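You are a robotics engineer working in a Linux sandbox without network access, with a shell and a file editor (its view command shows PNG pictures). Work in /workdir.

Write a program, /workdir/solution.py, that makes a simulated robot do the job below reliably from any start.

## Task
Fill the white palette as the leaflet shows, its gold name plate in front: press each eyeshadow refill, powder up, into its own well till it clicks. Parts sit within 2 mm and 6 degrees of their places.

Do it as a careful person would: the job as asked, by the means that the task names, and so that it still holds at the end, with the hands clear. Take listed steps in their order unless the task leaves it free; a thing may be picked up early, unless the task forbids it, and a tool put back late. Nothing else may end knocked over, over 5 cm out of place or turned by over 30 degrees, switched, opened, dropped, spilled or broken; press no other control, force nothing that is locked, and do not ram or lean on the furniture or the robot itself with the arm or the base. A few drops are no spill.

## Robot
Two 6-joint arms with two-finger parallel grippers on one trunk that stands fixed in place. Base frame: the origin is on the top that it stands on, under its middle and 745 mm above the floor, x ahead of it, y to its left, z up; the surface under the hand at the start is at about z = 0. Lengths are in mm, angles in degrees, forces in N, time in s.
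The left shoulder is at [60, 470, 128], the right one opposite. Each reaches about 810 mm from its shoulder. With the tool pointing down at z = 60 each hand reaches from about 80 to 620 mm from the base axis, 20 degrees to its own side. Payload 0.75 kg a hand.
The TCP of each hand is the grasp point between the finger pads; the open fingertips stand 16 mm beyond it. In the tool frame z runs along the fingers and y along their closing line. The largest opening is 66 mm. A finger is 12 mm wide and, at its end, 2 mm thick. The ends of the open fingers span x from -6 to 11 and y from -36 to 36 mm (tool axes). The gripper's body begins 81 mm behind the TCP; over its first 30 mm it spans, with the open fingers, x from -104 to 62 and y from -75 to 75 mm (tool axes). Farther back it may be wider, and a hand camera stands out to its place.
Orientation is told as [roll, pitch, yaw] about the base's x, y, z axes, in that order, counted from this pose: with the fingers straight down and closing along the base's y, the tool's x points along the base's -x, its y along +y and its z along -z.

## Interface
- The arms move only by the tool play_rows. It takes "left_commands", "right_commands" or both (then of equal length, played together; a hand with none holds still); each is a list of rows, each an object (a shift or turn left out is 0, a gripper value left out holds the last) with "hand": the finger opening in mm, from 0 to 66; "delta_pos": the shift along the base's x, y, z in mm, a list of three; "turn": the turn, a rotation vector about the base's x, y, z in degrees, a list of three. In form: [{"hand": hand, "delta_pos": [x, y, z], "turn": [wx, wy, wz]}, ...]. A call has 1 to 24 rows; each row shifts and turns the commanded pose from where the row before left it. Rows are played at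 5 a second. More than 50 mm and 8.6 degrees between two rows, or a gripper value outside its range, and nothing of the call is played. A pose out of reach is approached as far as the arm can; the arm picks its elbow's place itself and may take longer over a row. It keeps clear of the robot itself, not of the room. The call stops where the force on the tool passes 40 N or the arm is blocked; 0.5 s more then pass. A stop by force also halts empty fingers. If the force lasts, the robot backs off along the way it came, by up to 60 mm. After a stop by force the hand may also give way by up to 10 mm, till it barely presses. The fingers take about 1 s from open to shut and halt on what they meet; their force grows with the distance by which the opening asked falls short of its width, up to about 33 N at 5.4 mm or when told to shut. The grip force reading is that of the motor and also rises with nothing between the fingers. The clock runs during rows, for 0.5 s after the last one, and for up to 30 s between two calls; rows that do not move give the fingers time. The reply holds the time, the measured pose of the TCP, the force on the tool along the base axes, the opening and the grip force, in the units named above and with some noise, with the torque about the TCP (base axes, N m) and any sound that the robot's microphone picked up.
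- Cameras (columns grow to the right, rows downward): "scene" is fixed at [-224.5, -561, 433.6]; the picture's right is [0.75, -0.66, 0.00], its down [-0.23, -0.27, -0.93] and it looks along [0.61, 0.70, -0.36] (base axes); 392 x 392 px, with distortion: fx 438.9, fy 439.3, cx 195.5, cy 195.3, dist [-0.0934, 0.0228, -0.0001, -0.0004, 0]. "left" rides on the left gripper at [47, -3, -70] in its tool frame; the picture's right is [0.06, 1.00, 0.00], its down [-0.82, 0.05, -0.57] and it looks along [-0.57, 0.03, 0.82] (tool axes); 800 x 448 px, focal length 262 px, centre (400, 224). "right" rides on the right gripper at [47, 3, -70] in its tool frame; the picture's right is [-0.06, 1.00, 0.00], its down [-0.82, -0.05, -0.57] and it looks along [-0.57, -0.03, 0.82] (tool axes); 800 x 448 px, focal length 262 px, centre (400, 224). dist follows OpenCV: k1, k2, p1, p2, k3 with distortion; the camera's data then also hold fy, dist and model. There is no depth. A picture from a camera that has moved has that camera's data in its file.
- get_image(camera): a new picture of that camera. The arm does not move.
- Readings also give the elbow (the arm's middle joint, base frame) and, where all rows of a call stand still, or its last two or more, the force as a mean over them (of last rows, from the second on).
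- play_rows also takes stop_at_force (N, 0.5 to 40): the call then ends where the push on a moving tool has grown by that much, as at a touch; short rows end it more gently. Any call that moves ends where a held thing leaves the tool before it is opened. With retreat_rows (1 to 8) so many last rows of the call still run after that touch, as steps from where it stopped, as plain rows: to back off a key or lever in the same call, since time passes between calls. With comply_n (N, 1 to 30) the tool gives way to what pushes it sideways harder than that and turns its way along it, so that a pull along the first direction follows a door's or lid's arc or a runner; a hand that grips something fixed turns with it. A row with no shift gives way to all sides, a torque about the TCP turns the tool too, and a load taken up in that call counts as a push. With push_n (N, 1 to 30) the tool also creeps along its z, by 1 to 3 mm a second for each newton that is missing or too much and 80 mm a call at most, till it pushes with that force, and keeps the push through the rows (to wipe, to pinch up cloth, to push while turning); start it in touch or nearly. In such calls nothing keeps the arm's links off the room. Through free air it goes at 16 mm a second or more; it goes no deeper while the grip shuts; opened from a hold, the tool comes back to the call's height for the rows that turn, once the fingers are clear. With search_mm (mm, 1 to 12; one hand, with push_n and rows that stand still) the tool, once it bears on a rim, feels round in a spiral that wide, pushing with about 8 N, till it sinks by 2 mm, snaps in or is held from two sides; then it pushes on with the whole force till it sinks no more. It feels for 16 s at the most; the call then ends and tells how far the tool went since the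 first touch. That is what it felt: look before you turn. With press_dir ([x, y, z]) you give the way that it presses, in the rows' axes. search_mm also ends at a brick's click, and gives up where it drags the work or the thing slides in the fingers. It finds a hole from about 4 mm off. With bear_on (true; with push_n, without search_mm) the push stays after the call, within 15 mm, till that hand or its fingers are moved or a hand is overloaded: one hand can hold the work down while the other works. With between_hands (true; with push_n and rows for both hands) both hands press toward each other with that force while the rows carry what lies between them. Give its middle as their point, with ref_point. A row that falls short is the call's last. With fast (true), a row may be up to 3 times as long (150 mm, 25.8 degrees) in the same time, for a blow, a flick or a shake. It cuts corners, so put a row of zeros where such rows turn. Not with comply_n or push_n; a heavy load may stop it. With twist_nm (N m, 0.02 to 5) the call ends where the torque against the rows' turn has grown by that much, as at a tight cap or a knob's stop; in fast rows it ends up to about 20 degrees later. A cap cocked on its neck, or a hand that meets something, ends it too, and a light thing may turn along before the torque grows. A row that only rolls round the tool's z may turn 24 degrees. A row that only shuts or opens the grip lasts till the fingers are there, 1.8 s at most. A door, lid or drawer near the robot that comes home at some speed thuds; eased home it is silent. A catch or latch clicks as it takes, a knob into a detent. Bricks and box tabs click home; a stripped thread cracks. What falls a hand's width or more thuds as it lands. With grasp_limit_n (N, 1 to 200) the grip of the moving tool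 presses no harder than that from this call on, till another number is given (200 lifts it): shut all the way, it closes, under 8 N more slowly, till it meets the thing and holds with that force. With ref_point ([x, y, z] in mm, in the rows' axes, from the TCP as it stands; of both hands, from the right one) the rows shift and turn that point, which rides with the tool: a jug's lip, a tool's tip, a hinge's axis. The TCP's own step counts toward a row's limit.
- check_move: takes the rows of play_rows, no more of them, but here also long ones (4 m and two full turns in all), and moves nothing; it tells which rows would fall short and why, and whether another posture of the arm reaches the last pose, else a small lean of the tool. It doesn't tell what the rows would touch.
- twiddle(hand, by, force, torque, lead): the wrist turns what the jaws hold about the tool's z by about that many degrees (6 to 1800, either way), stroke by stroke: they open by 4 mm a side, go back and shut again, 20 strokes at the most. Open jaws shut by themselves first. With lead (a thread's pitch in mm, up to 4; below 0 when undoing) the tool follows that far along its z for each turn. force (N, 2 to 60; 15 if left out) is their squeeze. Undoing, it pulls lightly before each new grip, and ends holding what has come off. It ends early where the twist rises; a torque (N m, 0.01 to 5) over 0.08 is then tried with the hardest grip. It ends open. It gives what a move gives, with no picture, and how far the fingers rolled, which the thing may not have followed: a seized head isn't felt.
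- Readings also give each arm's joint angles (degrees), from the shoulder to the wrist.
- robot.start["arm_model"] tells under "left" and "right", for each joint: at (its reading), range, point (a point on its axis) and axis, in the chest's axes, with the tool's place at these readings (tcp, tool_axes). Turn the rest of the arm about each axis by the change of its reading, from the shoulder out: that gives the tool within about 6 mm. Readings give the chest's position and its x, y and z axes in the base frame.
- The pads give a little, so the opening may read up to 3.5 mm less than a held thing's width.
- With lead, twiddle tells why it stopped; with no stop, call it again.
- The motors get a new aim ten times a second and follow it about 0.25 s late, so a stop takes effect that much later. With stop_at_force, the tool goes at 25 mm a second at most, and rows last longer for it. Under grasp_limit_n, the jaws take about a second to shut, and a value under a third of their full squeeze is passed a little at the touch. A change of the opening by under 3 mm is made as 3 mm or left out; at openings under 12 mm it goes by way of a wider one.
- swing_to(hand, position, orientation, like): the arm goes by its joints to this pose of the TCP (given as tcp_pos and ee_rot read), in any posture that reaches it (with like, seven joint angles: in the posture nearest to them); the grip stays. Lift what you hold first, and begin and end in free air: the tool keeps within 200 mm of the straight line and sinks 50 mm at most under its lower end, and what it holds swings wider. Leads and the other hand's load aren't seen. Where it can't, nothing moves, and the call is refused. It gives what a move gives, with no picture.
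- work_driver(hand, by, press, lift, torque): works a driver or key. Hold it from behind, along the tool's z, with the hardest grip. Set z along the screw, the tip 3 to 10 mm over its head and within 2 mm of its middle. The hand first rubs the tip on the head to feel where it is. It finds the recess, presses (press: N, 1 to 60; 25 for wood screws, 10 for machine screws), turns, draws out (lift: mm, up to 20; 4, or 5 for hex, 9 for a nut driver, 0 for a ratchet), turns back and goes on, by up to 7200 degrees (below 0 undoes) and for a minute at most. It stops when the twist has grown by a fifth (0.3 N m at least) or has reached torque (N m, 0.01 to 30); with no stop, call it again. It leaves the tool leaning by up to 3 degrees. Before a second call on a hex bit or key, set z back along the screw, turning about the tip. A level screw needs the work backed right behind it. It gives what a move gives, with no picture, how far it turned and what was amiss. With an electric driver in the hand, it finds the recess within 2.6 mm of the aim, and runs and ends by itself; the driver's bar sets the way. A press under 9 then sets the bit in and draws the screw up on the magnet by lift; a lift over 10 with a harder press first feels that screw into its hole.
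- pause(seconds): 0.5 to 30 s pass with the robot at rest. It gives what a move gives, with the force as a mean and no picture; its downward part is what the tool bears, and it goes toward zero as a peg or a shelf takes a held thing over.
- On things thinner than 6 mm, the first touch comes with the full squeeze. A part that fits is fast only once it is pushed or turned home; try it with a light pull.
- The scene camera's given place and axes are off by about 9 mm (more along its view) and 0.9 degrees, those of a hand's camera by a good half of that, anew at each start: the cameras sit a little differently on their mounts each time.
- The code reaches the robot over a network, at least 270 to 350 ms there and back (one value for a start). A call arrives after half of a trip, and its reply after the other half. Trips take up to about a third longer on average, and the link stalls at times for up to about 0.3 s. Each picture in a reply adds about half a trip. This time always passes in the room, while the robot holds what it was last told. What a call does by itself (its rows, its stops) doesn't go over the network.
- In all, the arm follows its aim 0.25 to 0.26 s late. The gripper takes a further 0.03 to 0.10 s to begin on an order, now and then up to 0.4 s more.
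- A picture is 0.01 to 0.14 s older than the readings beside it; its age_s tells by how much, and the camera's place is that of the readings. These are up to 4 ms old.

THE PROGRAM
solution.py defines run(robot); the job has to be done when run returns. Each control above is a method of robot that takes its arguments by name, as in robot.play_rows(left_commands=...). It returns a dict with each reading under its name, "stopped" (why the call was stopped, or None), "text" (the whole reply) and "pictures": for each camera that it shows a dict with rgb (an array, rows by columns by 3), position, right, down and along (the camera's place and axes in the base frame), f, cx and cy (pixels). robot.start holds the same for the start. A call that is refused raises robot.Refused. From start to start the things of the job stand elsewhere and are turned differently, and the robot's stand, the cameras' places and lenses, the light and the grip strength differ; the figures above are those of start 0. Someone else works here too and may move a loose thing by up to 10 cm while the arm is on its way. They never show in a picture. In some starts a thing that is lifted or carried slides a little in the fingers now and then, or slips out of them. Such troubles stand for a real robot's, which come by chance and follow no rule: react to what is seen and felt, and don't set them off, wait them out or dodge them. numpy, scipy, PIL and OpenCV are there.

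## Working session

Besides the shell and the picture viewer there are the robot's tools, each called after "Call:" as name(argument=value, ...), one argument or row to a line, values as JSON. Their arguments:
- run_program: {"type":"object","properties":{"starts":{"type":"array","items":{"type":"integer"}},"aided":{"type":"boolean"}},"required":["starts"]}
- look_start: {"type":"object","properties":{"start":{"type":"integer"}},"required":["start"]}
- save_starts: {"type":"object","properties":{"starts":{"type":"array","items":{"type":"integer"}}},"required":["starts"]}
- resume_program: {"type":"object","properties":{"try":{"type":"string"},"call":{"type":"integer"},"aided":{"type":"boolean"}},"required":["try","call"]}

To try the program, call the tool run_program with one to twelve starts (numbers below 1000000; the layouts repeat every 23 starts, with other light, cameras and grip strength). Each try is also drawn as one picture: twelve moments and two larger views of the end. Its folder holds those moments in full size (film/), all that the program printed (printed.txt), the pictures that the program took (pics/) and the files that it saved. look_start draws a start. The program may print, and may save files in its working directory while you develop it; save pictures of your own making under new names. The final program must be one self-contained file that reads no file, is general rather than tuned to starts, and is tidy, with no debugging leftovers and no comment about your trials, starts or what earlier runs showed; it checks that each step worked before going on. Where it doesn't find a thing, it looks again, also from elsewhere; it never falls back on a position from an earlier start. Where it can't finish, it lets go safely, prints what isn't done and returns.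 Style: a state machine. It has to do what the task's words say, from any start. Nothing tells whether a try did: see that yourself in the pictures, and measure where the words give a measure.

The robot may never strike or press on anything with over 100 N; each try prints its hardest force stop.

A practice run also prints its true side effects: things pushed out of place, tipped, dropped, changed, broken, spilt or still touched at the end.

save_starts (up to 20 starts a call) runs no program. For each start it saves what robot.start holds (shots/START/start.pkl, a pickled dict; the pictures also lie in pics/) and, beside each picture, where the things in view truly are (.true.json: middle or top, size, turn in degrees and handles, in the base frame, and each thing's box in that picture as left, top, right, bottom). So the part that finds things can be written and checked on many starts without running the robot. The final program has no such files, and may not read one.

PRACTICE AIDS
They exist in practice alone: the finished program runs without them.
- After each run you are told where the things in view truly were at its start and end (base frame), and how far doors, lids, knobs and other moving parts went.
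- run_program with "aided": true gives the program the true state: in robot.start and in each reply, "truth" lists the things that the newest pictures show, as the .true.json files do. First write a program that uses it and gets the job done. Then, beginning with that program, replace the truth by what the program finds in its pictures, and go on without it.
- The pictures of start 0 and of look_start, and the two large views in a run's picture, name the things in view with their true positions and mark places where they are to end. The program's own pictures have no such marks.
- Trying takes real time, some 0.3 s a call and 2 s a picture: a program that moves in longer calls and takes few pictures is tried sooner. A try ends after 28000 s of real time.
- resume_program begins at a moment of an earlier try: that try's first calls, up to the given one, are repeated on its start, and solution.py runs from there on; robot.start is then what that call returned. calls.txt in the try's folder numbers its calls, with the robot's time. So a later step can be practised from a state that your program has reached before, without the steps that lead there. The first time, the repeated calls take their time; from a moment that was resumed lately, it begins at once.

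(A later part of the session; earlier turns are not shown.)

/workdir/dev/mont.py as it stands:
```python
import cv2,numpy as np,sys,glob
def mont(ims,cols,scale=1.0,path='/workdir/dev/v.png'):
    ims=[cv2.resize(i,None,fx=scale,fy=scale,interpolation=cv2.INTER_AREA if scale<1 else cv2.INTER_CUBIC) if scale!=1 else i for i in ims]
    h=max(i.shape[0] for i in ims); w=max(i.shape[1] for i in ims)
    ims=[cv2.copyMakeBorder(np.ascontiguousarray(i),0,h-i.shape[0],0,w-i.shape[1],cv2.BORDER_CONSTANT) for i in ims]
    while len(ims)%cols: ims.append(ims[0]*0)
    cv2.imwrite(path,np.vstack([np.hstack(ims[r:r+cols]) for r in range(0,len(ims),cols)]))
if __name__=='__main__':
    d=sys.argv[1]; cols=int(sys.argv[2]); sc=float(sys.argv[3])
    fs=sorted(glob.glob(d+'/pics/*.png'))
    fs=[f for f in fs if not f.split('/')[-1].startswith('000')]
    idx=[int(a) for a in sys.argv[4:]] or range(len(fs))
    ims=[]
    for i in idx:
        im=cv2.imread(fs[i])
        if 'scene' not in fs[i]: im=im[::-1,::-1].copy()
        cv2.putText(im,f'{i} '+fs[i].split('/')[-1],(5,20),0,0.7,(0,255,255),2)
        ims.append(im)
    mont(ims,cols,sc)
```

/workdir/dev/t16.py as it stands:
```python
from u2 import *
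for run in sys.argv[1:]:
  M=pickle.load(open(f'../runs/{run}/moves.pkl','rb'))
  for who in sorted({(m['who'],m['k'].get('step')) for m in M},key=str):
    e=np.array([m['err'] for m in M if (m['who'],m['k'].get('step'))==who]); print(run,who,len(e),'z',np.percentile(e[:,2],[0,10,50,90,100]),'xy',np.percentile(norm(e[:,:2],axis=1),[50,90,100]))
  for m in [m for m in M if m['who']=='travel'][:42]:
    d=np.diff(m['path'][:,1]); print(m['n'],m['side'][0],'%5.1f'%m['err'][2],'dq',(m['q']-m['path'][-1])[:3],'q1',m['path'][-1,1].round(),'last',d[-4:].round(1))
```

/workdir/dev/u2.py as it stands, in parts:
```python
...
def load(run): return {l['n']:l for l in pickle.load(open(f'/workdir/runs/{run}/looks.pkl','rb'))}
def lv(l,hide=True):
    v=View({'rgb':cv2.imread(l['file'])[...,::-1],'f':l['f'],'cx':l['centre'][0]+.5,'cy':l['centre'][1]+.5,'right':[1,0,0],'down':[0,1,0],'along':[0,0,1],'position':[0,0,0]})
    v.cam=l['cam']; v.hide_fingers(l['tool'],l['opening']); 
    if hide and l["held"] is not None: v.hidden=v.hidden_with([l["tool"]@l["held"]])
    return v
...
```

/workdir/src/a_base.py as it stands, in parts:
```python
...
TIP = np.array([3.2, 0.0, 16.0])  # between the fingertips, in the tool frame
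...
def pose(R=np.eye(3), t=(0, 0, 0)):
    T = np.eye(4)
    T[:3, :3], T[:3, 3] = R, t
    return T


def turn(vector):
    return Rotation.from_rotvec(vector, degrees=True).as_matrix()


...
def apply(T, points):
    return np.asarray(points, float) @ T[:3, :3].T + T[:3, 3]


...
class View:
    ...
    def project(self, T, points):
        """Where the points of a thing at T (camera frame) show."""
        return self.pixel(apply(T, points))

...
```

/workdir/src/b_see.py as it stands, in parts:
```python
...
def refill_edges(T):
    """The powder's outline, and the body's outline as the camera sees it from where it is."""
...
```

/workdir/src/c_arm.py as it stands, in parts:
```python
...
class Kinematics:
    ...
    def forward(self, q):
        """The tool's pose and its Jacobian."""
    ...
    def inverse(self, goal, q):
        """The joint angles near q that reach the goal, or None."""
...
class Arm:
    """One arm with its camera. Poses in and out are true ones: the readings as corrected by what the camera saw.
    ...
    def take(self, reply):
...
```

View /workdir/runs/021_start10/film.png

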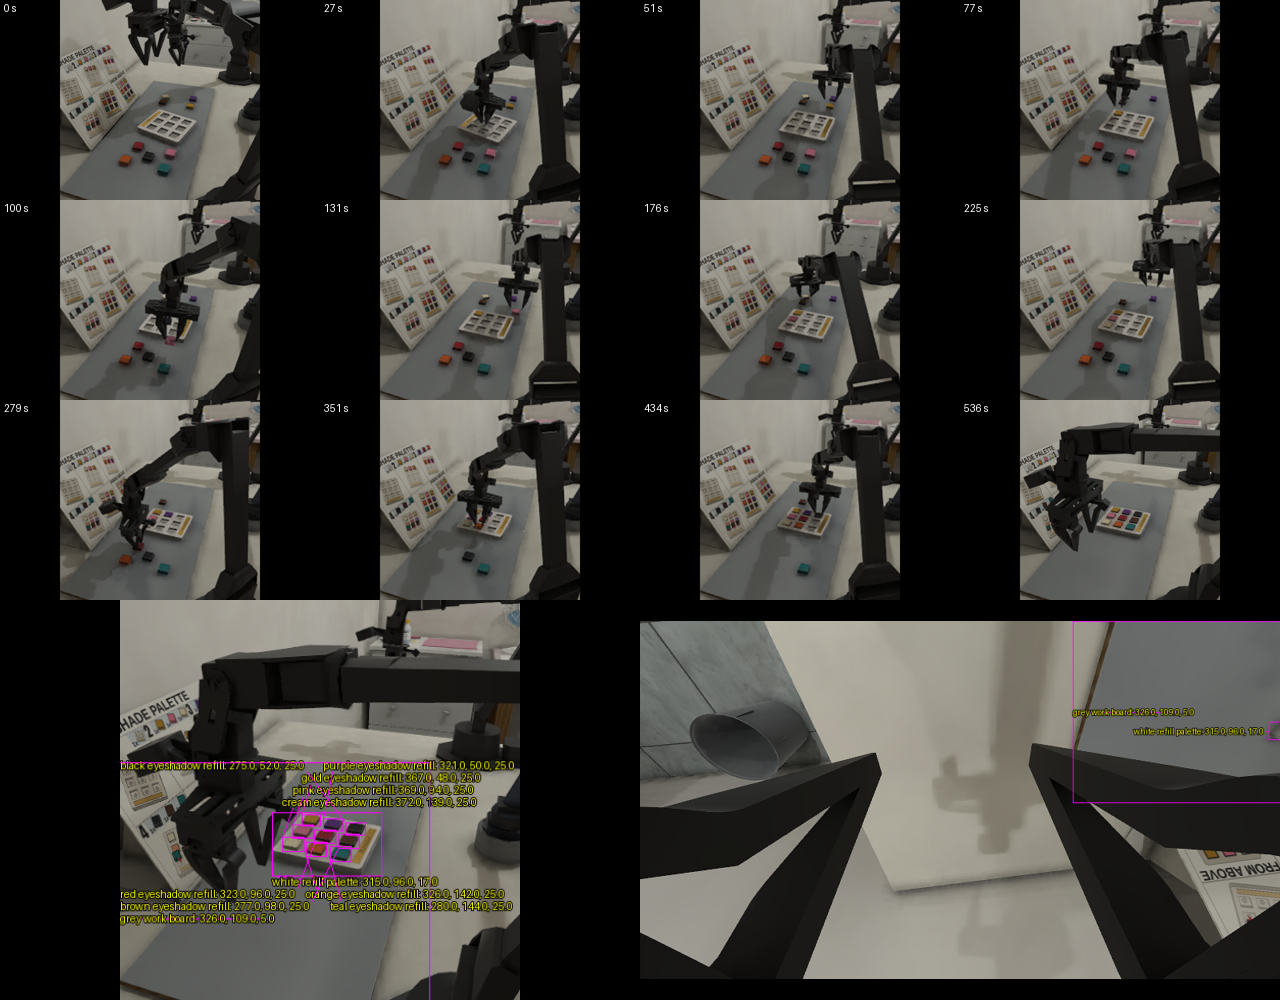

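```bash
cd /workdir; sed -n '/^\[17[5-9].*locate black/,/press black/p' runs/021_start10/trace.txt | grep -v "stock\|plan" | sed 's/np.float64//g; s/array//g' | cut -c1-170; echo; sed -n '/take_refill gold/,/snap/p' runs/021_start19/trace.txt | grep -v "stock\|plan" | sed 's/np.float64//g; s/array//g' | cut -c1-170
```

```text
[175 353s] locate black left
     pal 177 (([320.9, 110.2]), (-91.0), ([-0.2, -1.8]), (0.4)) true ([308.0, 106.0, 17.0], -95.0)
[177 358s] take_refill black left
[184 370s] carry black left
     pal 186 (([310.5, 113.4]), (-91.4), ([-1.9, -1.5]), (-1.3)) true ([308.0, 106.0, 17.0], -95.0)
     hold True [-0.9  0.   0.9  0.   0.1  0. ] at [-10.6  -0.4  40.2] [-10.6   8.4   0.3] z [22.6 27.  28.1] 29.0
     pal 188 (([310.3, 113.9]), (-91.3), ([-1.9, -1.6]), (-1.1)) true ([308.0, 106.0, 17.0], -95.0)
     hold True [-0.9  0.   0.9  0.   0.1  0. ] at [-4.5 -6.5 30.7] [-8.8  8.9 -0.1] z [13.5 18.1 18.1] 29.0
[188 379s] insert black left
     pal 191 (([309.9, 112.4]), (-91.2), ([-2. , -1.6]), (-0.7)) true ([309.0, 106.0, 17.0], -95.0)
     hold True [-0.9  0.   0.9  0.   0.1  0. ] at [ 6.3  4.2 13.3] [-8.7  8.1 -0.3] z [-3.8  0.4  0.7] 29.2
[192 387s] carry black left
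     pal 194 (([310.7, 113.2]), (-91.3), ([-2.1, -1.4]), (-0.6)) true ([309.0, 106.0, 17.0], -95.0)
     hold True [-0.9  0.   0.9  0.   0.1  0. ] at [ -9.4 -11.   56.6] [-9.   8.3  0.2] z [39.3 43.7 44. ] 29.0
     pal 196 (([310.9, 113.2]), (-91.2), ([-1.9, -1.5]), (-1.3)) true ([309.0, 106.0, 17.0], -95.0)
     hold True [-0.9  0.   0.9  0.   0.1  0. ] at [-9.2 -9.1 22.6] [-9.2 10.  -0.1] z [ 5.   9.8 10.2] 29.0
[196 392s] insert black left
     pal 199 (([310.2, 112.2]), (-91.2), ([-2. , -1.5]), (-0.9)) true ([309.0, 105.0, 17.0], -94.0)
     hold True [-0.9  0.   0.9  0.   0.1  0. ] at [ 7.   3.7 13.5] [-8.9  8.4  0.1] z [-3.7  0.7  1. ] 29.2
[200 401s] carry black left
     pal 202 (([311. , 112.6]), (-91.2), ([-2.1, -1.5]), (-0.5)) true ([309.0, 105.0, 17.0], -94.0)
     hold True [-0.9  0.   0.9  0.   0.1  0. ] at [ -8.7 -10.2  56.3] [-8.4  8.   0.3] z [39.3 43.4 43.7] 29.2
     pal 204 (([311.2, 112.9]), (-91.1), ([-1.9, -1.5]), (-1.5)) true ([309.0, 105.0, 17.0], -94.0)
     hold True [-0.9  0.   0.9  0.   0.1  0. ] at [-10.5  -9.7  23.7] [-9.7 10.3 -0.4] z [ 5.9 11.  11.2] 29.2
[204 406s] insert black left
     pal 207 (([310.3, 111.8]), (-91.1), ([-2. , -1.6]), (-1.0)) true ([309.0, 105.0, 17.0], -94.0)
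     hold True [-0.9  0.   0.9  0.   0.1  0. ] at [ 5.4  4.8 12.9] [-8.9  8.6 -0.1] z [-4.3  0.2  0.3] 29.2
[208 414s] carry black left
     pal 210 (([311.1, 112.3]), (-91.1), ([-2.1, -1.5]), (-0.6)) true ([309.0, 105.0, 17.0], -94.0)
     hold True [ 1.   0.  -0.2  0.  -8.6  0. ] at [-11.8 -11.4  57.6] [-8.6 -0.7  0.8] z [42.4 42.7 46.8] 29.2
     pal 212 (([311.5, 112.3]), (-91.0), ([-2.1, -1. ]), (-1.7)) true ([309.0, 105.0, 17.0], -94.0)
     hold True [ 1.   0.  -0.2  0.  -8.6  0. ] at [-8.6 -8.1 23.2] [-10.1  10.1  -0.3] z [ 5.3 10.6 10.6] 29.2
[212 419s] insert black left
     pal 214 (([312.1, 108.8]), (-90.0), ([-2.1, -1. ]), (-1.6)) true ([310.0, 102.0, 17.0], -93.0)
     hold True [ 1.   0.  -0.2  0.  -8.6  0. ] at [-0.   0.9 10.2] [-9.   9.3 -1.1] z [-7.2 -2.5 -2.4] 29.2
[216 427s] press black left

[14 34s] take_refill gold left
[21 47s] carry gold left
     pal 23 (([283.4, 135.8]), (157.7), ([-0.2, -2.5]), (-1.6)) true ([283.0, 134.0, 17.0], 160.0)
     hold True [-1.2 -0.  -3.6  0.  -0.4  0. ] at [-5.4 15.8 61.4] [ 9.7  7.5 -0.7] z [44.2 48.2 49.3] 29.0
     pal 25 (([283.8, 135.9]), (157.9), ([-0.1, -2.5]), (-1.8)) true ([283.0, 134.0, 17.0], 160.0)
     hold True [-1.2 -0.  -3.6  0.  -0.4  0. ] at [-8.4  9.2 26.5] [ 9.7  9.6 -0.1] z [ 8.9 13.8 13.9] 29.0
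[25 55s] insert gold left
     pal 28 (([284.6, 134.4]), (158.4), ([-0.1, -2.4]), (-1.3)) true ([283.0, 132.0, 17.0], 160.0)
     hold True [-1.2 -0.  -3.6  0.  -0.4  0. ] at [ 2.9 -1.5 12.1] [ 9.2  9.2 -0.7] z [-5.3 -0.6 -0.5] 29.0
[29 63s] carry gold left
     pal 31 (([285.6, 132.5]), (158.3), ([-0.6, -2.4]), (-0.6)) true ([283.0, 131.0, 17.0], 160.0)
     hold True [-1.2 -0.  -3.6  0.  -0.4  0. ] at [-11.2  12.   56.3] [8.1 8.3 0.2] z [39.3 43.5 43.6] 29.0
     pal 33 (([284.2, 133.7]), (158.5), ([-0.1, -2.6]), (-1.8)) true ([283.0, 131.0, 17.0], 160.0)
     hold True [-1.2 -0.  -3.6  0.  -0.4  0. ] at [-7.1  9.4 24.4] [10.3  9.8 -0.2] z [ 6.6 11.7 11.9] 29.0
[33 68s] insert gold left
     pal 36 (([285.6, 131.2]), (159.1), ([-0.1, -2.4]), (-1.4)) true ([284.0, 128.0, 17.0], 161.0)
     hold True [-1.2 -0.  -3.6  0.  -0.4  0. ] at [ 3.  -2.  12.2] [ 9.   8.9 -1. ] z [-5.1 -0.5 -0.5] 29.0
[37 77s] carry gold left
     pal 39 (([285.3, 129. ]), (159.3), ([-0.1, -2.5]), (-1.7)) true ([285.0, 127.0, 17.0], 161.0)
     hold True [-1.2 -0.  -3.6  0.  -0.4  0. ] at [-11.4  14.1  55.5] [ 8.3  8.4 -0.1] z [38.5 42.8 42.9] 29.0
     pal 41 (([285.9, 129.4]), (159.4), ([-0.1, -2.5]), (-1.5)) true ([285.0, 127.0, 17.0], 161.0)
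     hold True [-1.2 -0.  -3.6  0.  -0.4  0. ] at [-6.6  8.3 25.6] [ 9.8  9.3 -0.2] z [ 8.  12.8 13. ] 29.0
[41 82s] insert gold left
     pal 44 (([287.1, 127.2]), (160.0), ([-0.1, -2.5]), (-1.3)) true ([285.0, 125.0, 17.0], 162.0)
     hold True [-1.2 -0.  -3.6  0.  -0.4  0. ] at [ 2.6 -1.5 12.4] [ 9.3  9.  -0.6] z [-5.  -0.3 -0.2] 29.0
[45 90s] carry gold left
     pal 47 (([286.5, 125.5]), (160.2), ([-0.1, -2.5]), (-1.5)) true ([286.0, 123.0, 17.0], 162.0)
     hold True [-1.2 -0.  -3.6  0.  -0.4  0. ] at [-10.7  11.7  55.2] [ 8.8  8.9 -0.3] z [38.  42.5 42.6] 29.0
     pal 49 (([286.7, 125.9]), (160.4), ([-0.1, -2.5]), (-1.9)) true ([286.0, 123.0, 17.0], 162.0)
     hold True [-1.2 -0.  -3.6  0.  -0.4  0. ] at [-7.8  9.5 26.8] [ 9.7  9.4 -0. ] z [ 9.2 14.1 14.3] 29.0
[49 95s] insert gold left
     pal 52 (([288.8, 121.8]), (161.0), ([-0.1, -2.4]), (-1.5)) true ([287.0, 119.0, 17.0], 163.0)
     hold True [-1.2 -0.  -3.6  0.  -0.4  0. ] at [ 2.2 -1.5 12. ] [ 8.9  8.7 -0.5] z [-5.3 -0.8 -0.7] 29.0
[53 104s] carry gold left
[53 104s] set_down gold left
     pal 55 False true ([287.0, 119.0, 17.0], 163.0)
     hold True [-1.2 -0.  -3.6  0.  -0.4  0. ] at [85.9  2.2 32. ] [-2.1  0.2  0.3] z [18.4 18.5 19.5] 29.0
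[59 120s] locate gold left
     pal 61 False true ([287.0, 119.0, 17.0], 163.0)
[61 122s] take_refill gold left
[69 138s] carry gold left
     pal 71 (([286.9, 121.1]), (161.0), ([ 0.5, -2.9]), (-1.5)) true ([287.0, 119.0, 17.0], 163.0)
     hold True [-1.7 -0.  -0.7  0.  -0.9  0. ] at [-12.4  -9.5  56.2] [-8.4  9.3  0.3] z [38.9 43.3 43.8] 29.0
     pal 73 (([287.5, 121.1]), (161.2), ([ 0.5, -3. ]), (-2.0)) true ([287.0, 119.0, 17.0], 163.0)
     hold True [-1.7 -0.  -0.7  0.  -0.9  0. ] at [-7.6 -7.9 27.9] [-9.2  9.3 -0. ] z [10.4 15.2 15.3] 29.0
[73 143s] insert gold left
     pal 75 (([287.5, 119. ]), (162.0), ([ 0.4, -3. ]), (-1.9)) true ([287.0, 116.0, 17.0], 164.0)
     hold True [-1.7 -0.  -0.7  0.  -0.9  0. ] at [ 1.7  2.9 10. ] [-8.9  9.1 -0.8] z [-7.3 -2.7 -2.6] 29.0
[77 152s] press gold left
     pal 79 (([288.7, 119.3]), (161.6), ([ 0.3, -2.4]), (-1.0)) true ([287.0, 116.0, 17.0], 164.0)
     lies gold True ([228.0, 77.0, 26.0], 74.0, 0)
[82 161s] press gold left
     pal 84 (([288.2, 118.6]), (162.0), ([-0.1, -2.2]), (-0.9)) true ([287.0, 116.0, 17.0], 164.0)
     lies gold True ([227.0, 77.0, 26.0], 74.0, 0)
   call 86 play_rows ['heard: snap'] None
```

```bash
cd /workdir/dev; python3 t16.py 021_start8 | grep -v start | cut -c1-150 | head -36
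```

```text
1 r  11.5 dq [-1.01 -1.18 -1.25] q1 -21.0 last [-3.4 -3.4 -3.5 -3.5]
2 l  -6.6 dq [0.18 0.7  0.35] q1 7.0 last [1.2 1.3 1.4 1.5]
4 l  11.9 dq [-1.22 -1.34 -1.21] q1 -21.0 last [-2.4 -2.4 -2.5 -2.5]
5 r -12.0 dq [-0.06  1.29  0.58] q1 9.0 last [2.4 2.4 2.4 2.4]
7 r  11.3 dq [-1.28 -0.66 -1.59] q1 -19.0 last [-2.1 -2.1 -2.1 -2.2]
8 l -10.8 dq [-0.25  1.55  0.52] q1 -9.0 last [1.5 1.5 1.5 1.5]
10 l   9.8 dq [-0.59 -1.02 -1.06] q1 -21.0 last [-1.5 -1.5 -1.5 -1.5]
11 r -11.0 dq [-0.28  1.42  0.19] q1 8.0 last [1.5 1.5 1.5 1.5]
13 r  -0.5 dq [ 0.45  0.25 -0.3 ] q1 14.0 last [0.7 0.8 0.9 0.9]
15 r   7.4 dq [-0.32 -0.41 -0.8 ] q1 7.0 last [-1.2 -1.1 -0.9 -0.7]
17 r  -5.2 dq [-0.11  0.61  0.24] q1 8.0 last [-0.   0.2  0.5  0.9]
24 r -11.4 dq [0.07 0.89 0.48] q1 37.0 last [4.9 5.1 5.6 6.3]
33 r   2.2 dq [-0.15 -0.2   0.04] q1 41.0 last [-0.8 -0.8 -0.8 -0.8]
38 r  16.6 dq [ 1.96 -1.25 -2.19] q1 -19.0 last [-2.9 -2.9 -3.  -3. ]
39 l  -9.6 dq [-0.3   1.65  0.02] q1 1.0 last [1.3 1.3 1.3 1.3]
41 l   2.0 dq [-0.05 -0.29 -0.09] q1 2.0 last [-0.1  0.2]
48 l -12.8 dq [-0.03  1.48  0.06] q1 40.0 last [5.4 5.7 6.2 7.1]
56 l   2.8 dq [-0.11 -0.16 -0.38] q1 40.0 last [-6.9]
65 l   3.3 dq [-0.12 -0.46  0.16] q1 36.0 last [-3.9 -3.4 -3.1 -2.9]
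70 l  13.5 dq [ 1.89 -1.24 -1.55] q1 -21.0 last [-3.2 -3.2 -3.3 -3.3]
71 r -12.6 dq [-0.21  1.5   0.32] q1 18.0 last [2.4 2.4 2.4 2.4]
73 r   1.8 dq [-0.15 -0.18 -0.1 ] q1 21.0 last [0.6 0.8]
80 r  -4.0 dq [0.07 0.47 0.02] q1 24.0 last [0.5 0.5 0.5 0.5]
82 r   0.4 dq [ 0.28 -0.36  0.5 ] q1 25.0 last [1.1]
86 r   9.3 dq [ 1.1  -0.55 -1.36] q1 -19.0 last [-2.6 -2.6 -2.6 -2.6]
87 l -20.7 dq [-0.14  1.72  0.68] q1 37.0 last [3.2 3.3 3.5 3.7]
89 l   6.0 dq [-0.09 -0.41 -0.34] q1 37.0 last [-0.8 -0.6]
96 l   5.8 dq [-0.07 -0.49 -0.33] q1 30.0 last [-0.8 -0.8 -0.7 -0.7]
104 l   2.7 dq [-0.13  0.12 -0.75] q1 29.0 last [-1.3 -1.2 -1.2]
109 l  11.8 dq [ 1.8  -1.01 -1.39] q1 -21.0 last [-2.9 -2.9 -2.9 -2.9]
110 r  -8.9 dq [-0.17  1.07  0.47] q1 -0.0 last [1.1 1.2 1.2 1.2]
112 r   0.9 dq [-0.25 -0.02 -0.14] q1 3.0 last [0.8 1.1]
119 r -13.0 dq [0.11 1.05 0.64] q1 41.0 last [5.4 5.7 6.3 7.3]
128 r   0.2 dq [-0.06  0.29 -0.59] q1 45.0 last [-1.1 -1.1 -1.1]
133 r  17.6 dq [ 1.29 -1.31 -2.34] q1 -19.0 last [-3.3 -3.3 -3.3 -3.4]
134 l -14.1 dq [0.01 1.77 0.32] q1 13.0 last [3.5 3.5 3.5 3.5]
```

```bash
cd /workdir/dev; cat > t18.py <<'EOF'
from u2 import *
exec(open('/workdir/src/c_arm.py').read())
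def data(run):
    start=pickle.load(open(f'../runs/{run}/start.pkl','rb')); R=pickle.load(open(f'../runs/{run}/replies.pkl','rb'))
    class Ro: pass
    ro=Ro(); ro.start=start; out={}
    for side in ('left','right'):
        a=Arm(ro,side,[]); C=a.read.copy(); qc=a.q.copy(); rows=[]
        for i,(n,k,rep) in enumerate(R):
            if n!='play_rows' or side+'_commands' not in k: continue
            q0=a.q.copy(); path=[qc]
            for r in k[side+'_commands']:
                C=pose(turn(r.get('turn',[0,0,0]))@C[:3,:3],C[:3,3]+r.get('delta_pos',0)); q=a.model.inverse(C,qc); qc=qc if q is None else q; path.append(qc)
            a.take(rep)
            if rep['stopped']: C=a.read.copy(); qc=a.q.copy(); continue
            path=np.array(path); d=path[-1]-path[max(0,len(path)-4)]
            rows.append(dict(i=i+1,q=a.q.copy(),e=qc-a.q,way=np.sign(d)*(abs(d)>0.12),moved=a.q-q0,speed=d/3,z=apply(a.read,TIP)[2],op=a.opening,read=a.read,sh=a.shoulder,last=path[-1]-path[-2]))
        out[side]=rows
    return out
if __name__=='__main__':
  for run in sys.argv[1:]:
    for side,rows in data(run).items():
        s=f'{run} {side[0]} '
        for j in (0,1,2,4):
            r=[x for x in rows if x['way'][j]*x['moved'][j]>0.6 and x['z']>32]
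            if len(r)<12: continue
            w=np.array([x['way'][j] for x in r]); e=np.array([x['e'][j] for x in r]); q=np.array([x['q'] for x in r])
            reach=np.array([norm((x['read'][:3,3]-x['read'][:3,2]*150-x['sh'])[:2]) for x in r])
            L=(reach-450)/100 if j<2 else (np.cos(np.radians(q[:,1]+q[:,2]-90))-.85)/.15
            A=np.c_[w,w*L,np.ones(len(w)),L]; c=np.linalg.lstsq(A,e,rcond=None)[0]
            s+=f'| j{j} n{len(r)} {c.round(2)} sd {np.std(e-A@c):.2f} '
        print(s)
EOF
python3 t18.py 020_start2 020_start8 021_start10 021_start19 021_start8
```

```text
020_start2 l | j0 n14 [ 5.2   2.56 -4.51 -2.63] sd 0.22 | j1 n26 [ 1.3   0.11 -0.21 -0.47] sd 0.32 | j2 n34 [ 0.54  0.2  -0.01  0.24] sd 0.51 | j4 n29 [ 0.53 -0.03 -1.62  0.52] sd 0.66 
020_start2 r | j0 n34 [ 0.23 -0.09  0.38  0.  ] sd 0.25 | j1 n80 [ 1.15  0.13 -0.62 -0.46] sd 0.23 | j2 n73 [ 0.37  0.29 -0.36 -0.14] sd 0.41 | j4 n78 [ 0.3  -0.01 -0.49  0.36] sd 0.38 
020_start8 l | j0 n25 [0.22 0.02 0.09 0.04] sd 0.27 | j1 n63 [ 1.12  0.22 -0.48 -0.46] sd 0.29 | j2 n64 [ 0.53  0.07 -0.31  0.05] sd 0.54 | j4 n61 [ 0.29 -0.1  -0.3   0.05] sd 0.53 
020_start8 r | j0 n23 [ 0.09  0.06  0.59 -0.09] sd 0.28 | j1 n39 [ 1.32  0.08 -0.18 -0.52] sd 0.42 | j2 n43 [0.26 0.48 0.45 0.19] sd 0.77 | j4 n38 [-0.    0.2  -2.76  1.54] sd 0.85 
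021_start10 l | j0 n40 [ 0.19  0.02  0.14 -0.  ] sd 0.23 | j1 n96 [ 1.12  0.18 -0.51 -0.36] sd 0.25 | j2 n95 [ 0.35  0.21 -0.13 -0.68] sd 0.52 | j4 n89 [ 0.27 -0.06 -0.49  0.43] sd 0.47 
021_start10 r 
021_start19 l | j0 n30 [ 0.12  0.05  0.34 -0.1 ] sd 0.22 | j1 n95 [ 1.23  0.17 -0.32 -0.37] sd 0.30 | j2 n84 [ 0.28  0.47 -0.75 -0.13] sd 0.49 | j4 n89 [ 0.23 -0.07  0.    0.3 ] sd 0.63 
021_start19 r | j1 n14 [ 0.96  0.53 -0.66 -0.07] sd 0.31 | j2 n13 [-4.78  5.91 -5.6   5.02] sd 0.92 
021_start8 l | j0 n27 [0.23 0.13 0.1  0.08] sd 0.25 | j1 n66 [ 1.14  0.19 -0.26 -0.39] sd 0.24 | j2 n64 [ 0.31  0.44 -0.57 -0.05] sd 0.34 | j4 n60 [ 0.12  0.05 -0.16  0.23] sd 0.31 
021_start8 r | j0 n22 [ 0.12  0.09  0.48 -0.1 ] sd 0.20 | j1 n43 [ 1.28  0.16 -0.22 -0.45] sd 0.18 | j2 n44 [ 0.27  0.51  0.47 -0.08] sd 0.39 | j4 n43 [ 0.17  0.17 -2.55  1.18] sd 0.42 
```

```bash
cd /workdir/dev; cat > t19.py <<'EOF'
from t18 import *
D=[]
for run in sys.argv[1:]:
    start=pickle.load(open(f'../runs/{run}/start.pkl','rb'))
    for side,rows in data(run).items():
        K=Kinematics(start,side)
        for x in rows: x['T'],x['J']=K.forward(x['q'])
        if len(rows)>40: D.append(rows)
pickle.dump(D,open('motion.pkl','wb'))
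def lever(x,back):
    r=x['T'][:3,2]*-back; return (np.degrees(x['J'][2])+np.cross(x['J'][3:].T,r)[:,2])/100
for j in range(6):
  for back in (0,80,130):
    A=[];e=[]
    for g,rows in enumerate(D):
        for x in rows:
            if x['way'][j]*x['moved'][j]>0.6 and x['z']>32:
                w=x['way'][j]; L=lever(x,back)[j]; A.append([w,w*abs(L),L,*(np.arange(len(D))==g)]); e.append(x['e'][j])
    A=np.array(A,float); e=np.array(e); c=np.linalg.lstsq(A,e,rcond=None)[0]
    print(j,back,len(e),c[:3].round(2),'L',np.percentile(A[:,2],[5,50,95]).round(1),'sd %.2f'%np.std(e-A@c),'const',c[3:].round(1))
EOF
python3 t19.py 020_start2 020_start8 021_start10 021_start19 021_start8
```

```text
0 0 215 [ 0.12 -0.    0.  ] L [0. 0. 0.] sd 0.29 const [0.7 0.3 0.1 0.7 0.2 0.4 0.1 0.6]
0 80 215 [ 0.12 -0.    0.  ] L [0. 0. 0.] sd 0.29 const [0.7 0.3 0.1 0.7 0.2 0.4 0.1 0.6]
0 130 215 [ 0.12 -0.    0.  ] L [0. 0. 0.] sd 0.29 const [0.7 0.3 0.1 0.7 0.2 0.4 0.1 0.6]
1 0 508 [0.48 0.15 0.41] L [-5.7 -4.4 -2.4] sd 0.30 const [1.7 1.3 1.4 1.7 1.3 1.5 1.6 1.7]
1 80 508 [0.5  0.15 0.43] L [-5.6 -4.5 -2.4] sd 0.29 const [1.7 1.3 1.5 1.8 1.4 1.6 1.6 1.7]
1 130 508 [0.51 0.15 0.43] L [-5.6 -4.5 -2.4] sd 0.29 const [1.7 1.3 1.5 1.8 1.4 1.6 1.7 1.7]
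2 0 501 [0.29 0.1  0.3 ] L [-3.3 -2.8 -2.3] sd 0.51 const [ 1.   0.4  0.5  1.4  0.3 -0.1  0.1  1.3]
2 80 501 [-0.28  0.3   0.38] L [-3.2 -2.8 -2.5] sd 0.51 const [1.3 0.6 0.8 1.7 0.5 0.2 0.4 1.5]
2 130 501 [-1.03  0.57  0.46] L [-3.1 -2.8 -2.5] sd 0.51 const [1.5 0.9 1.  1.9 0.8 0.4 0.7 1.8]
3 0 184 [ 0.38 -0.37 -0.88] L [-0.   0.1  0.6] sd 0.42 const [-1.2 -0.6 -0.5 -1.2 -0.2 -0.4 -0.4 -0.9]
3 80 184 [ 0.38 -0.62 -1.47] L [-0.   0.   0.3] sd 0.42 const [-1.2 -0.6 -0.5 -1.2 -0.2 -0.4 -0.4 -0.9]
3 130 184 [ 0.38 -1.07 -2.51] L [-0.   0.   0.2] sd 0.42 const [-1.2 -0.6 -0.5 -1.2 -0.2 -0.4 -0.4 -0.9]
4 0 487 [ 0.29 -0.03  0.19] L [-0.3  0.1  0.5] sd 0.57 const [-1.2 -0.3 -0.3 -1.7 -0.3  0.1 -0.1 -1.7]
4 80 487 [ 0.29 -0.05  0.32] L [-0.2  0.   0.3] sd 0.57 const [-1.2 -0.3 -0.3 -1.7 -0.3  0.1 -0.1 -1.7]
4 130 487 [ 0.29 -0.09  0.54] L [-0.1  0.   0.2] sd 0.57 const [-1.2 -0.3 -0.3 -1.7 -0.3  0.1 -0.1 -1.7]
5 0 326 [   0.16 -407.75  341.96] L [-0. -0.  0.] sd 0.45 const [0.8 0.7 0.2 0.8 0.2 0.7 0.2 0.8]
5 80 326 [  0.14  53.22 598.28] L [-0. -0.  0.] sd 0.45 const [0.8 0.7 0.2 0.8 0.2 0.7 0.2 0.8]
5 130 326 [  0.13 224.84 487.54] L [-0. -0.  0.] sd 0.45 const [0.8 0.7 0.2 0.8 0.2 0.6 0.2 0.8]
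```

```bash
cd /workdir/dev; cat > t20.py <<'EOF'
from u2 import *
from scipy.optimize import least_squares
D=pickle.load(open('motion.pkl','rb'))
def run(p,j,mode=None):
    b,c,s,gf,gs=p; out=[]
    for rows in D:
        off=None
        for x in rows:
            if x['way'][j]*x['moved'][j]<0.3: continue
            L=np.degrees(x['J'][2,j])/100; w=x['way'][j]
            r=x['e'][j]-w*(b+c*abs(L))-s*L
            if x['z']<27 and abs(x['op']-44)>3 and abs(x['op']-38)>1: continue   # may be in touch
            if x['z']<37 and x['op']<27: continue
            fast=abs(x['moved'][j])>6
            if off is None: off=r; continue
            out.append((r-off,fast,L,x['z'])); off+=(gf if fast else gs)*(r-off)
    return np.array(out)
for j,p0 in ((1,[1.4,0,0,1,1]),(2,[.32,0,0,1,1]),(0,[.17,0,0,1,1]),(4,[.3,0,0,1,1])):
    def rep(p):
        o=run(p,j); f=o[:,1]>0; k=np.radians(abs(o[:,2])*100) if j in (1,2) else np.ones(len(o))
        return 'slow n%d rms %.2f max %.1f | fast rms %.2f max %.1f'%((~f).sum(),np.sqrt(np.mean((o[~f,0]*k[~f])**2)),abs(o[~f,0]*k[~f]).max(),np.sqrt(np.mean((o[f,0]*k[f])**2)),abs(o[f,0]*k[f]).max())
    print(j,'old',rep(p0))
    def res(p): o=run(p,j); return o[:,0]*np.where(o[:,1]>0,.4,1)
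    p=least_squares(res,p0).x; print(j,p,rep(p))
    p=least_squares(lambda p:res([*p,1,1]),p0[:3]).x; print(j,p,rep([*p,1,1]))
    p=least_squares(lambda p:res([*p[:4],p[3]]),p0[:4]).x; print(j,p,rep([*p,p[3]]))
EOF
python3 t20.py
```

```text
1 old slow n428 rms 3.19 max 14.8 | fast rms 7.49 max 21.2
1 [0.5  0.15 0.38 0.5  0.25] slow n428 rms 2.23 max 11.1 | fast rms 2.62 max 10.7
1 [0.46 0.17 0.35] slow n428 rms 2.60 max 11.9 | fast rms 3.28 max 12.9
1 [0.52 0.15 0.39 0.35] slow n428 rms 2.28 max 11.2 | fast rms 2.62 max 9.6
2 old slow n353 rms 2.37 max 9.2 | fast rms 4.64 max 18.5
2 [ 0.6  -0.06 -0.11  0.6   0.53] slow n353 rms 1.98 max 9.2 | fast rms 3.68 max 14.7
2 [ 0.56 -0.02 -0.68] slow n353 rms 2.17 max 9.3 | fast rms 4.17 max 19.8
2 [ 0.61 -0.06 -0.08  0.57] slow n353 rms 1.98 max 9.1 | fast rms 3.68 max 14.4
0 old slow n113 rms 0.25 max 0.8 | fast rms 0.50 max 1.6
0 [  0.17 -15.78 -59.64   0.62   0.15] slow n113 rms 0.22 max 0.6 | fast rms 0.43 max 1.6
0 [0.15 0.   0.  ] slow n113 rms 0.25 max 0.8 | fast rms 0.49 max 1.5
0 [ 0.18 -0.13  0.    0.53] slow n113 rms 0.23 max 0.6 | fast rms 0.43 max 1.6
4 old slow n367 rms 0.56 max 2.5 | fast rms 0.68 max 3.0
4 [ 0.29 -0.01 -0.46  0.63  0.48] slow n367 rms 0.50 max 2.3 | fast rms 0.65 max 2.7
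4 [ 0.32 -0.04 -0.19] slow n367 rms 0.55 max 2.5 | fast rms 0.69 max 3.0
4 [ 0.3  -0.02 -0.43  0.56] slow n367 rms 0.50 max 2.2 | fast rms 0.66 max 2.8
```

```bash
cd /workdir/dev; cat > t21.py <<'EOF'
from u2 import *
D=pickle.load(open('motion.pkl','rb'))
A=[];b=[];tag=[]
n=len(D); 
for g,rows in enumerate(D):
    for x in rows:
        if x['z']<27 and abs(x['op']-44)>3 and abs(x['op']-38)>1: continue
        if x['z']<37 and x['op']<27: continue
        Ji=np.linalg.inv(x['J']); B=np.eye(6); B[3:,3:]=x['T'][:3,:3]; M=Ji@B
        for j in range(6):
            if x['way'][j]*x['moved'][j]<0.5: continue
            L=np.degrees(x['J'][2,j])/100; w=x['way'][j]
            a=np.zeros(24+6*n); a[j]=w; a[6+j]=w*abs(L)*(j==1); a[12+j]=L*(j in(1,2,4)); a[24+6*g:30+6*g]=M[j]
            A.append(a); b.append(x['e'][j]); tag.append((j,g,abs(x['moved'][j]),x['i'],L,w,x['q'][j]))
A=np.array(A); b=np.array(b); tag=np.array(tag)
c=np.linalg.lstsq(A,b,rcond=1e-8)[0]; r=b-A@c
print('band',c[:6],'load',c[7],'sag',c[12:18]); print(c[24:].reshape(-1,6))
for j in range(6):
    m=tag[:,0]==j; f=tag[:,2]>6
    print(j,'slow %.2f fast %.2f max %.2f'%(r[m&~f].std(),r[m&f].std(),abs(r[m]).max()),'way-corr slow %.2f fast %.2f'%((r*tag[:,5])[m&~f].mean(),(r*tag[:,5])[m&f].mean()))
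m=(tag[:,0]==4)&(tag[:,1]==4); print(np.c_[tag[m][:,[3,5,6]],r[m]][:50].T.round(1))
EOF
python3 t21.py
```

```text
band [0.2  0.23 0.49 0.15 0.28 0.2 ] load 0.20488728602256046 sag [ 0.    0.28  0.15 -0.   -0.04  0.  ]
[[  1.23  -0.92 -10.55  -1.26   0.68  -0.09]
 [ -0.2    0.36  -5.21   0.58   0.8    0.14]
 [  0.84   0.72  -6.21  -0.46   0.88  -0.03]
 [  0.28   0.24 -13.06   1.22   0.86   0.18]
 [  0.    -1.02  -5.25  -0.45   0.62   0.11]
 [ -0.48  -1.41  -4.65  -0.69   0.59  -0.08]
 [  0.85  -0.23  -5.78  -0.33   0.93  -0.14]
 [  1.11   0.49 -12.58   1.14   0.82   0.06]]
0 slow 0.12 fast 0.16 max 0.54 way-corr slow -0.02 fast 0.01
1 slow 0.22 fast 0.22 max 1.01 way-corr slow 0.00 fast -0.00
2 slow 0.34 fast 0.38 max 1.70 way-corr slow -0.06 fast 0.08
3 slow 0.15 fast 0.19 max 0.51 way-corr slow -0.01 fast 0.04
4 slow 0.32 fast 0.27 max 1.22 way-corr slow -0.01 fast 0.01
5 slow 0.21 fast 0.22 max 0.59 way-corr slow -0.02 fast 0.02
[[  1.    7.    9.   12.   16.   18.   20.   22.   23.   26.   27.   34.   35.   39.   42.   44.   45.   48.   49.   53.   56.   57.   59.   61.   62.   65.   66.   68.   74.   75.   79.   82.
   84.   85.   88.   89.   91.   93.   95.   98.  100.  103.  104.  108.  112.  114.  115.  118.  119.  121. ]
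 [ -1.   -1.   -1.    1.    1.    1.   -1.   -1.   -1.    1.    1.    1.   -1.    1.   -1.   -1.   -1.    1.    1.   -1.    1.   -1.   -1.   -1.   -1.    1.    1.   -1.    1.   -1.    1.   -1.
   -1.   -1.    1.    1.   -1.   -1.    1.   -1.   -1.    1.    1.    1.   -1.   -1.   -1.    1.    1.   -1. ]
 [ 83.8  67.3  64.1  68.   81.2  91.7  84.5  83.3  80.5  88.9  95.7 101.9  76.7  78.7  58.   54.9  51.6  61.3  90.2  85.4  89.4  87.9  76.7  75.1  72.8  81.2  90.1  87.9  91.5  72.   74.9  61.
   59.3  57.8  66.8  69.4  62.1  61.   65.8  62.4  61.1  63.4  67.2  69.5  55.1  52.1  50.4  58.2  66.5  64.9]
 [  0.2   0.1   0.4   0.3  -0.    0.2   0.5   0.1   0.7   0.5   0.2   0.   -0.    0.    0.2   0.    0.3   0.1   0.6   0.5   0.2   0.1   0.2   0.1   0.4  -0.1   0.2   0.7  -0.    0.5  -0.3   0.7
    0.7   0.4   0.1   0.    0.3  -0.1   0.    0.1  -0.5  -0.1   0.1  -0.1   0.3   0.3   0.5   0.1   0.3  -0.1]]
```

```bash
cd /workdir/dev; cat > t22.py <<'EOF'
from u2 import *
D=pickle.load(open('motion.pkl','rb'))
def run(p,j,g):
    b,c,s=p; out=[]
    for rows in D:
        off=None
        for x in rows:
            if x['way'][j]*x['moved'][j]<0.3: continue
            L=np.degrees(x['J'][2,j])/100; w=x['way'][j]
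            r=x['e'][j]-w*(b+c*abs(L))-s*L
            if x['z']<27 and abs(x['op']-44)>3 and abs(x['op']-38)>1: continue
            if x['z']<37 and x['op']<27: continue
            if off is None: off=r; lw=w; continue
            out.append(((r-off)*np.radians(abs(L)*100),abs(x['moved'][j])>6,w==lw,w)); off+=g*(r-off); lw=w
    return np.array(out)
for j,p in ((1,[.45,.165,.37]),(2,[.47,0,0])):
  for g in (.3,.5,.7,1):
    o=run(p,j,g); s=''
    for name,m in (('slow same',(o[:,1]==0)&(o[:,2]==1)),('slow flip',(o[:,1]==0)&(o[:,2]==0)),('fast',o[:,1]==1)):
        s+=f' {name} n{m.sum()} rms {np.sqrt(np.mean(o[m,0]**2)):.1f} bias {np.mean(o[m,0]*o[m,3]):.1f} p95 {np.percentile(abs(o[m,0]),95):.1f} |'
    print(j,g,s)
EOF
python3 t22.py
```

```text
1 0.3  slow same n261 rms 2.3 bias 0.2 p95 4.5 | slow flip n167 rms 2.4 bias -0.1 p95 4.9 | fast n191 rms 2.6 bias -0.2 p95 5.2 |
1 0.5  slow same n261 rms 2.2 bias 0.3 p95 4.6 | slow flip n167 rms 2.4 bias -0.0 p95 4.8 | fast n191 rms 2.8 bias -0.2 p95 5.7 |
1 0.7  slow same n261 rms 2.2 bias 0.4 p95 4.2 | slow flip n167 rms 2.6 bias 0.1 p95 4.7 | fast n191 rms 2.9 bias -0.2 p95 5.9 |
1 1  slow same n261 rms 2.3 bias 0.4 p95 4.9 | slow flip n167 rms 3.0 bias 0.4 p95 5.8 | fast n191 rms 3.2 bias -0.2 p95 6.2 |
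2 0.3  slow same n198 rms 2.3 bias -0.9 p95 4.4 | slow flip n155 rms 2.1 bias -0.5 p95 4.3 | fast n224 rms 3.2 bias 1.6 p95 6.4 |
2 0.5  slow same n198 rms 2.1 bias -0.8 p95 4.6 | slow flip n155 rms 2.0 bias -0.5 p95 4.6 | fast n224 rms 3.4 bias 1.7 p95 6.6 |
2 0.7  slow same n198 rms 2.1 bias -0.8 p95 4.4 | slow flip n155 rms 2.0 bias -0.4 p95 4.0 | fast n224 rms 3.6 bias 1.7 p95 6.8 |
2 1  slow same n198 rms 2.3 bias -0.8 p95 4.7 | slow flip n155 rms 2.2 bias -0.3 p95 4.8 | fast n224 rms 3.9 bias 1.8 p95 8.0 |
```

```bash
cd /workdir/dev; cat mont.py; cat > t23.py <<'EOF'
from u2 import *
run=sys.argv[1]; L=load(run); ims=[]
for n in map(int,sys.argv[2:]):
    l=L[n]; v=lv(l); H=l['held']
    if H is None: H=L[min(m for m in L if m>n)]['held']
    K=l['tool']@H; p,b=refill_edges(K)
    im=v.image[...,::-1]; im=(255*(im/255)**0.6).astype(np.uint8)
    c=v.project(K,[[0,0,-4]])[0].astype(int); x0,y0=c[0]-80,max(0,c[1]-80)
    im=cv2.resize(im[y0:y0+160,x0:x0+160],None,fx=2.6,fy=2.6,interpolation=cv2.INTER_CUBIC)
    for u in v.project(K,np.r_[p.points,b.points])[::2]: cv2.circle(im,tuple((((u-[x0,y0]+.5)*2.6-.5)*4).astype(int).tolist()),3,(0,255,0),-1,cv2.LINE_AA,2)
    cv2.putText(im,str(n),(5,20),0,.7,(0,255,255),2); ims.append(im)
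while len(ims)%3: ims.append(ims[0]*0)
cv2.imwrite('v.png',np.vstack([np.hstack(ims[i:i+3]) for i in range(0,len(ims),3)]))
EOF
python3 - <<'EOF'
import pickle
L=pickle.load(open('/workdir/runs/021_start10/looks.pkl','rb'))
print([(l['n'],l['state']) for l in L if 40<l['n']<60 or 175<l['n']<216])
EOF
python3 t23.py 021_start10 183 186 191 207 210 214 45 48 51
```

```text
import cv2,numpy as np,sys,glob
def mont(ims,cols,scale=1.0,path='/workdir/dev/v.png'):
    ims=[cv2.resize(i,None,fx=scale,fy=scale,interpolation=cv2.INTER_AREA if scale<1 else cv2.INTER_CUBIC) if scale!=1 else i for i in ims]
    h=max(i.shape[0] for i in ims); w=max(i.shape[1] for i in ims)
    ims=[cv2.copyMakeBorder(np.ascontiguousarray(i),0,h-i.shape[0],0,w-i.shape[1],cv2.BORDER_CONSTANT) for i in ims]
    while len(ims)%cols: ims.append(ims[0]*0)
    cv2.imwrite(path,np.vstack([np.hstack(ims[r:r+cols]) for r in range(0,len(ims),cols)]))
if __name__=='__main__':
    d=sys.argv[1]; cols=int(sys.argv[2]); sc=float(sys.argv[3])
    fs=sorted(glob.glob(d+'/pics/*.png'))
    fs=[f for f in fs if not f.split('/')[-1].startswith('000')]
    idx=[int(a) for a in sys.argv[4:]] or range(len(fs))
    ims=[]
    for i in idx:
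        im=cv2.imread(fs[i])
        if 'scene' not in fs[i]: im=im[::-1,::-1].copy()
        cv2.putText(im,f'{i} '+fs[i].split('/')[-1],(5,20),0,0.7,(0,255,255),2)
        ims.append(im)
    mont(ims,cols,sc)
[(41, 'locate'), (43, 'measure'), (47, 'measure'), (50, 'carry'), (52, 'set_down'), (58, 'locate'), (177, 'locate'), (179, 'measure'), (183, 'measure'), (186, 'carry'), (188, 'carry'), (191, 'insert'), (194, 'carry'), (196, 'carry'), (199, 'insert'), (202, 'carry'), (204, 'carry'), (207, 'insert'), (210, 'carry'), (212, 'carry'), (214, 'insert')]Traceback (most recent call last):
  File "/workdir/dev/t23.py", line 4, in <module>
    l=L[n]; v=lv(l); H=l['held']
      ~^^^
KeyError: 45
```

```bash
cd /workdir/dev; python3 t23.py 021_start10 183 186 191 207 210 214 47 50 52; grep -A8 "take_refill pink" ../runs/021_start10/trace.txt | head -9| sed 's/np.float64//g; s/array//g' | cut -c1-170
```

```text
[41 88s] take_refill pink left
[48 100s] carry pink left
     pal 50 (([301.3, 119.2]), (-90.2), ([-1.6, -1.8]), (-1.7)) true ([297.0, 118.0, 17.0], -94.0)
     hold False [ -0.9   0.    3.6   0.  -16.4   0. ] at [-19.2  -8.5  33.9] [-10.4  -7.2   1.7] z [16.7 20.3 22.1] 29.0
[50 102s] set_down pink left
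     pal 52 (([296.2, 128. ]), (-90.7), ([-2.2, -1.6]), (-0.5)) true ([297.0, 118.0, 17.0], -94.0)
     stock {'teal': (243, 336), 'orange': (363, 342), 'red': (355, 274), 'black': (304, 307), 'purple': (255, -108), 'brown': (386, -35), 'cream': (367, -86)} true ([223.
     hold False [ -0.9   0.    3.6   0.  -16.4   0. ] at [-118.2 -131.1   39.3] [ 2.4 -0.3  0.1] z [25.6 25.8 26.9] 29.0
[56 118s] locate pink left
```

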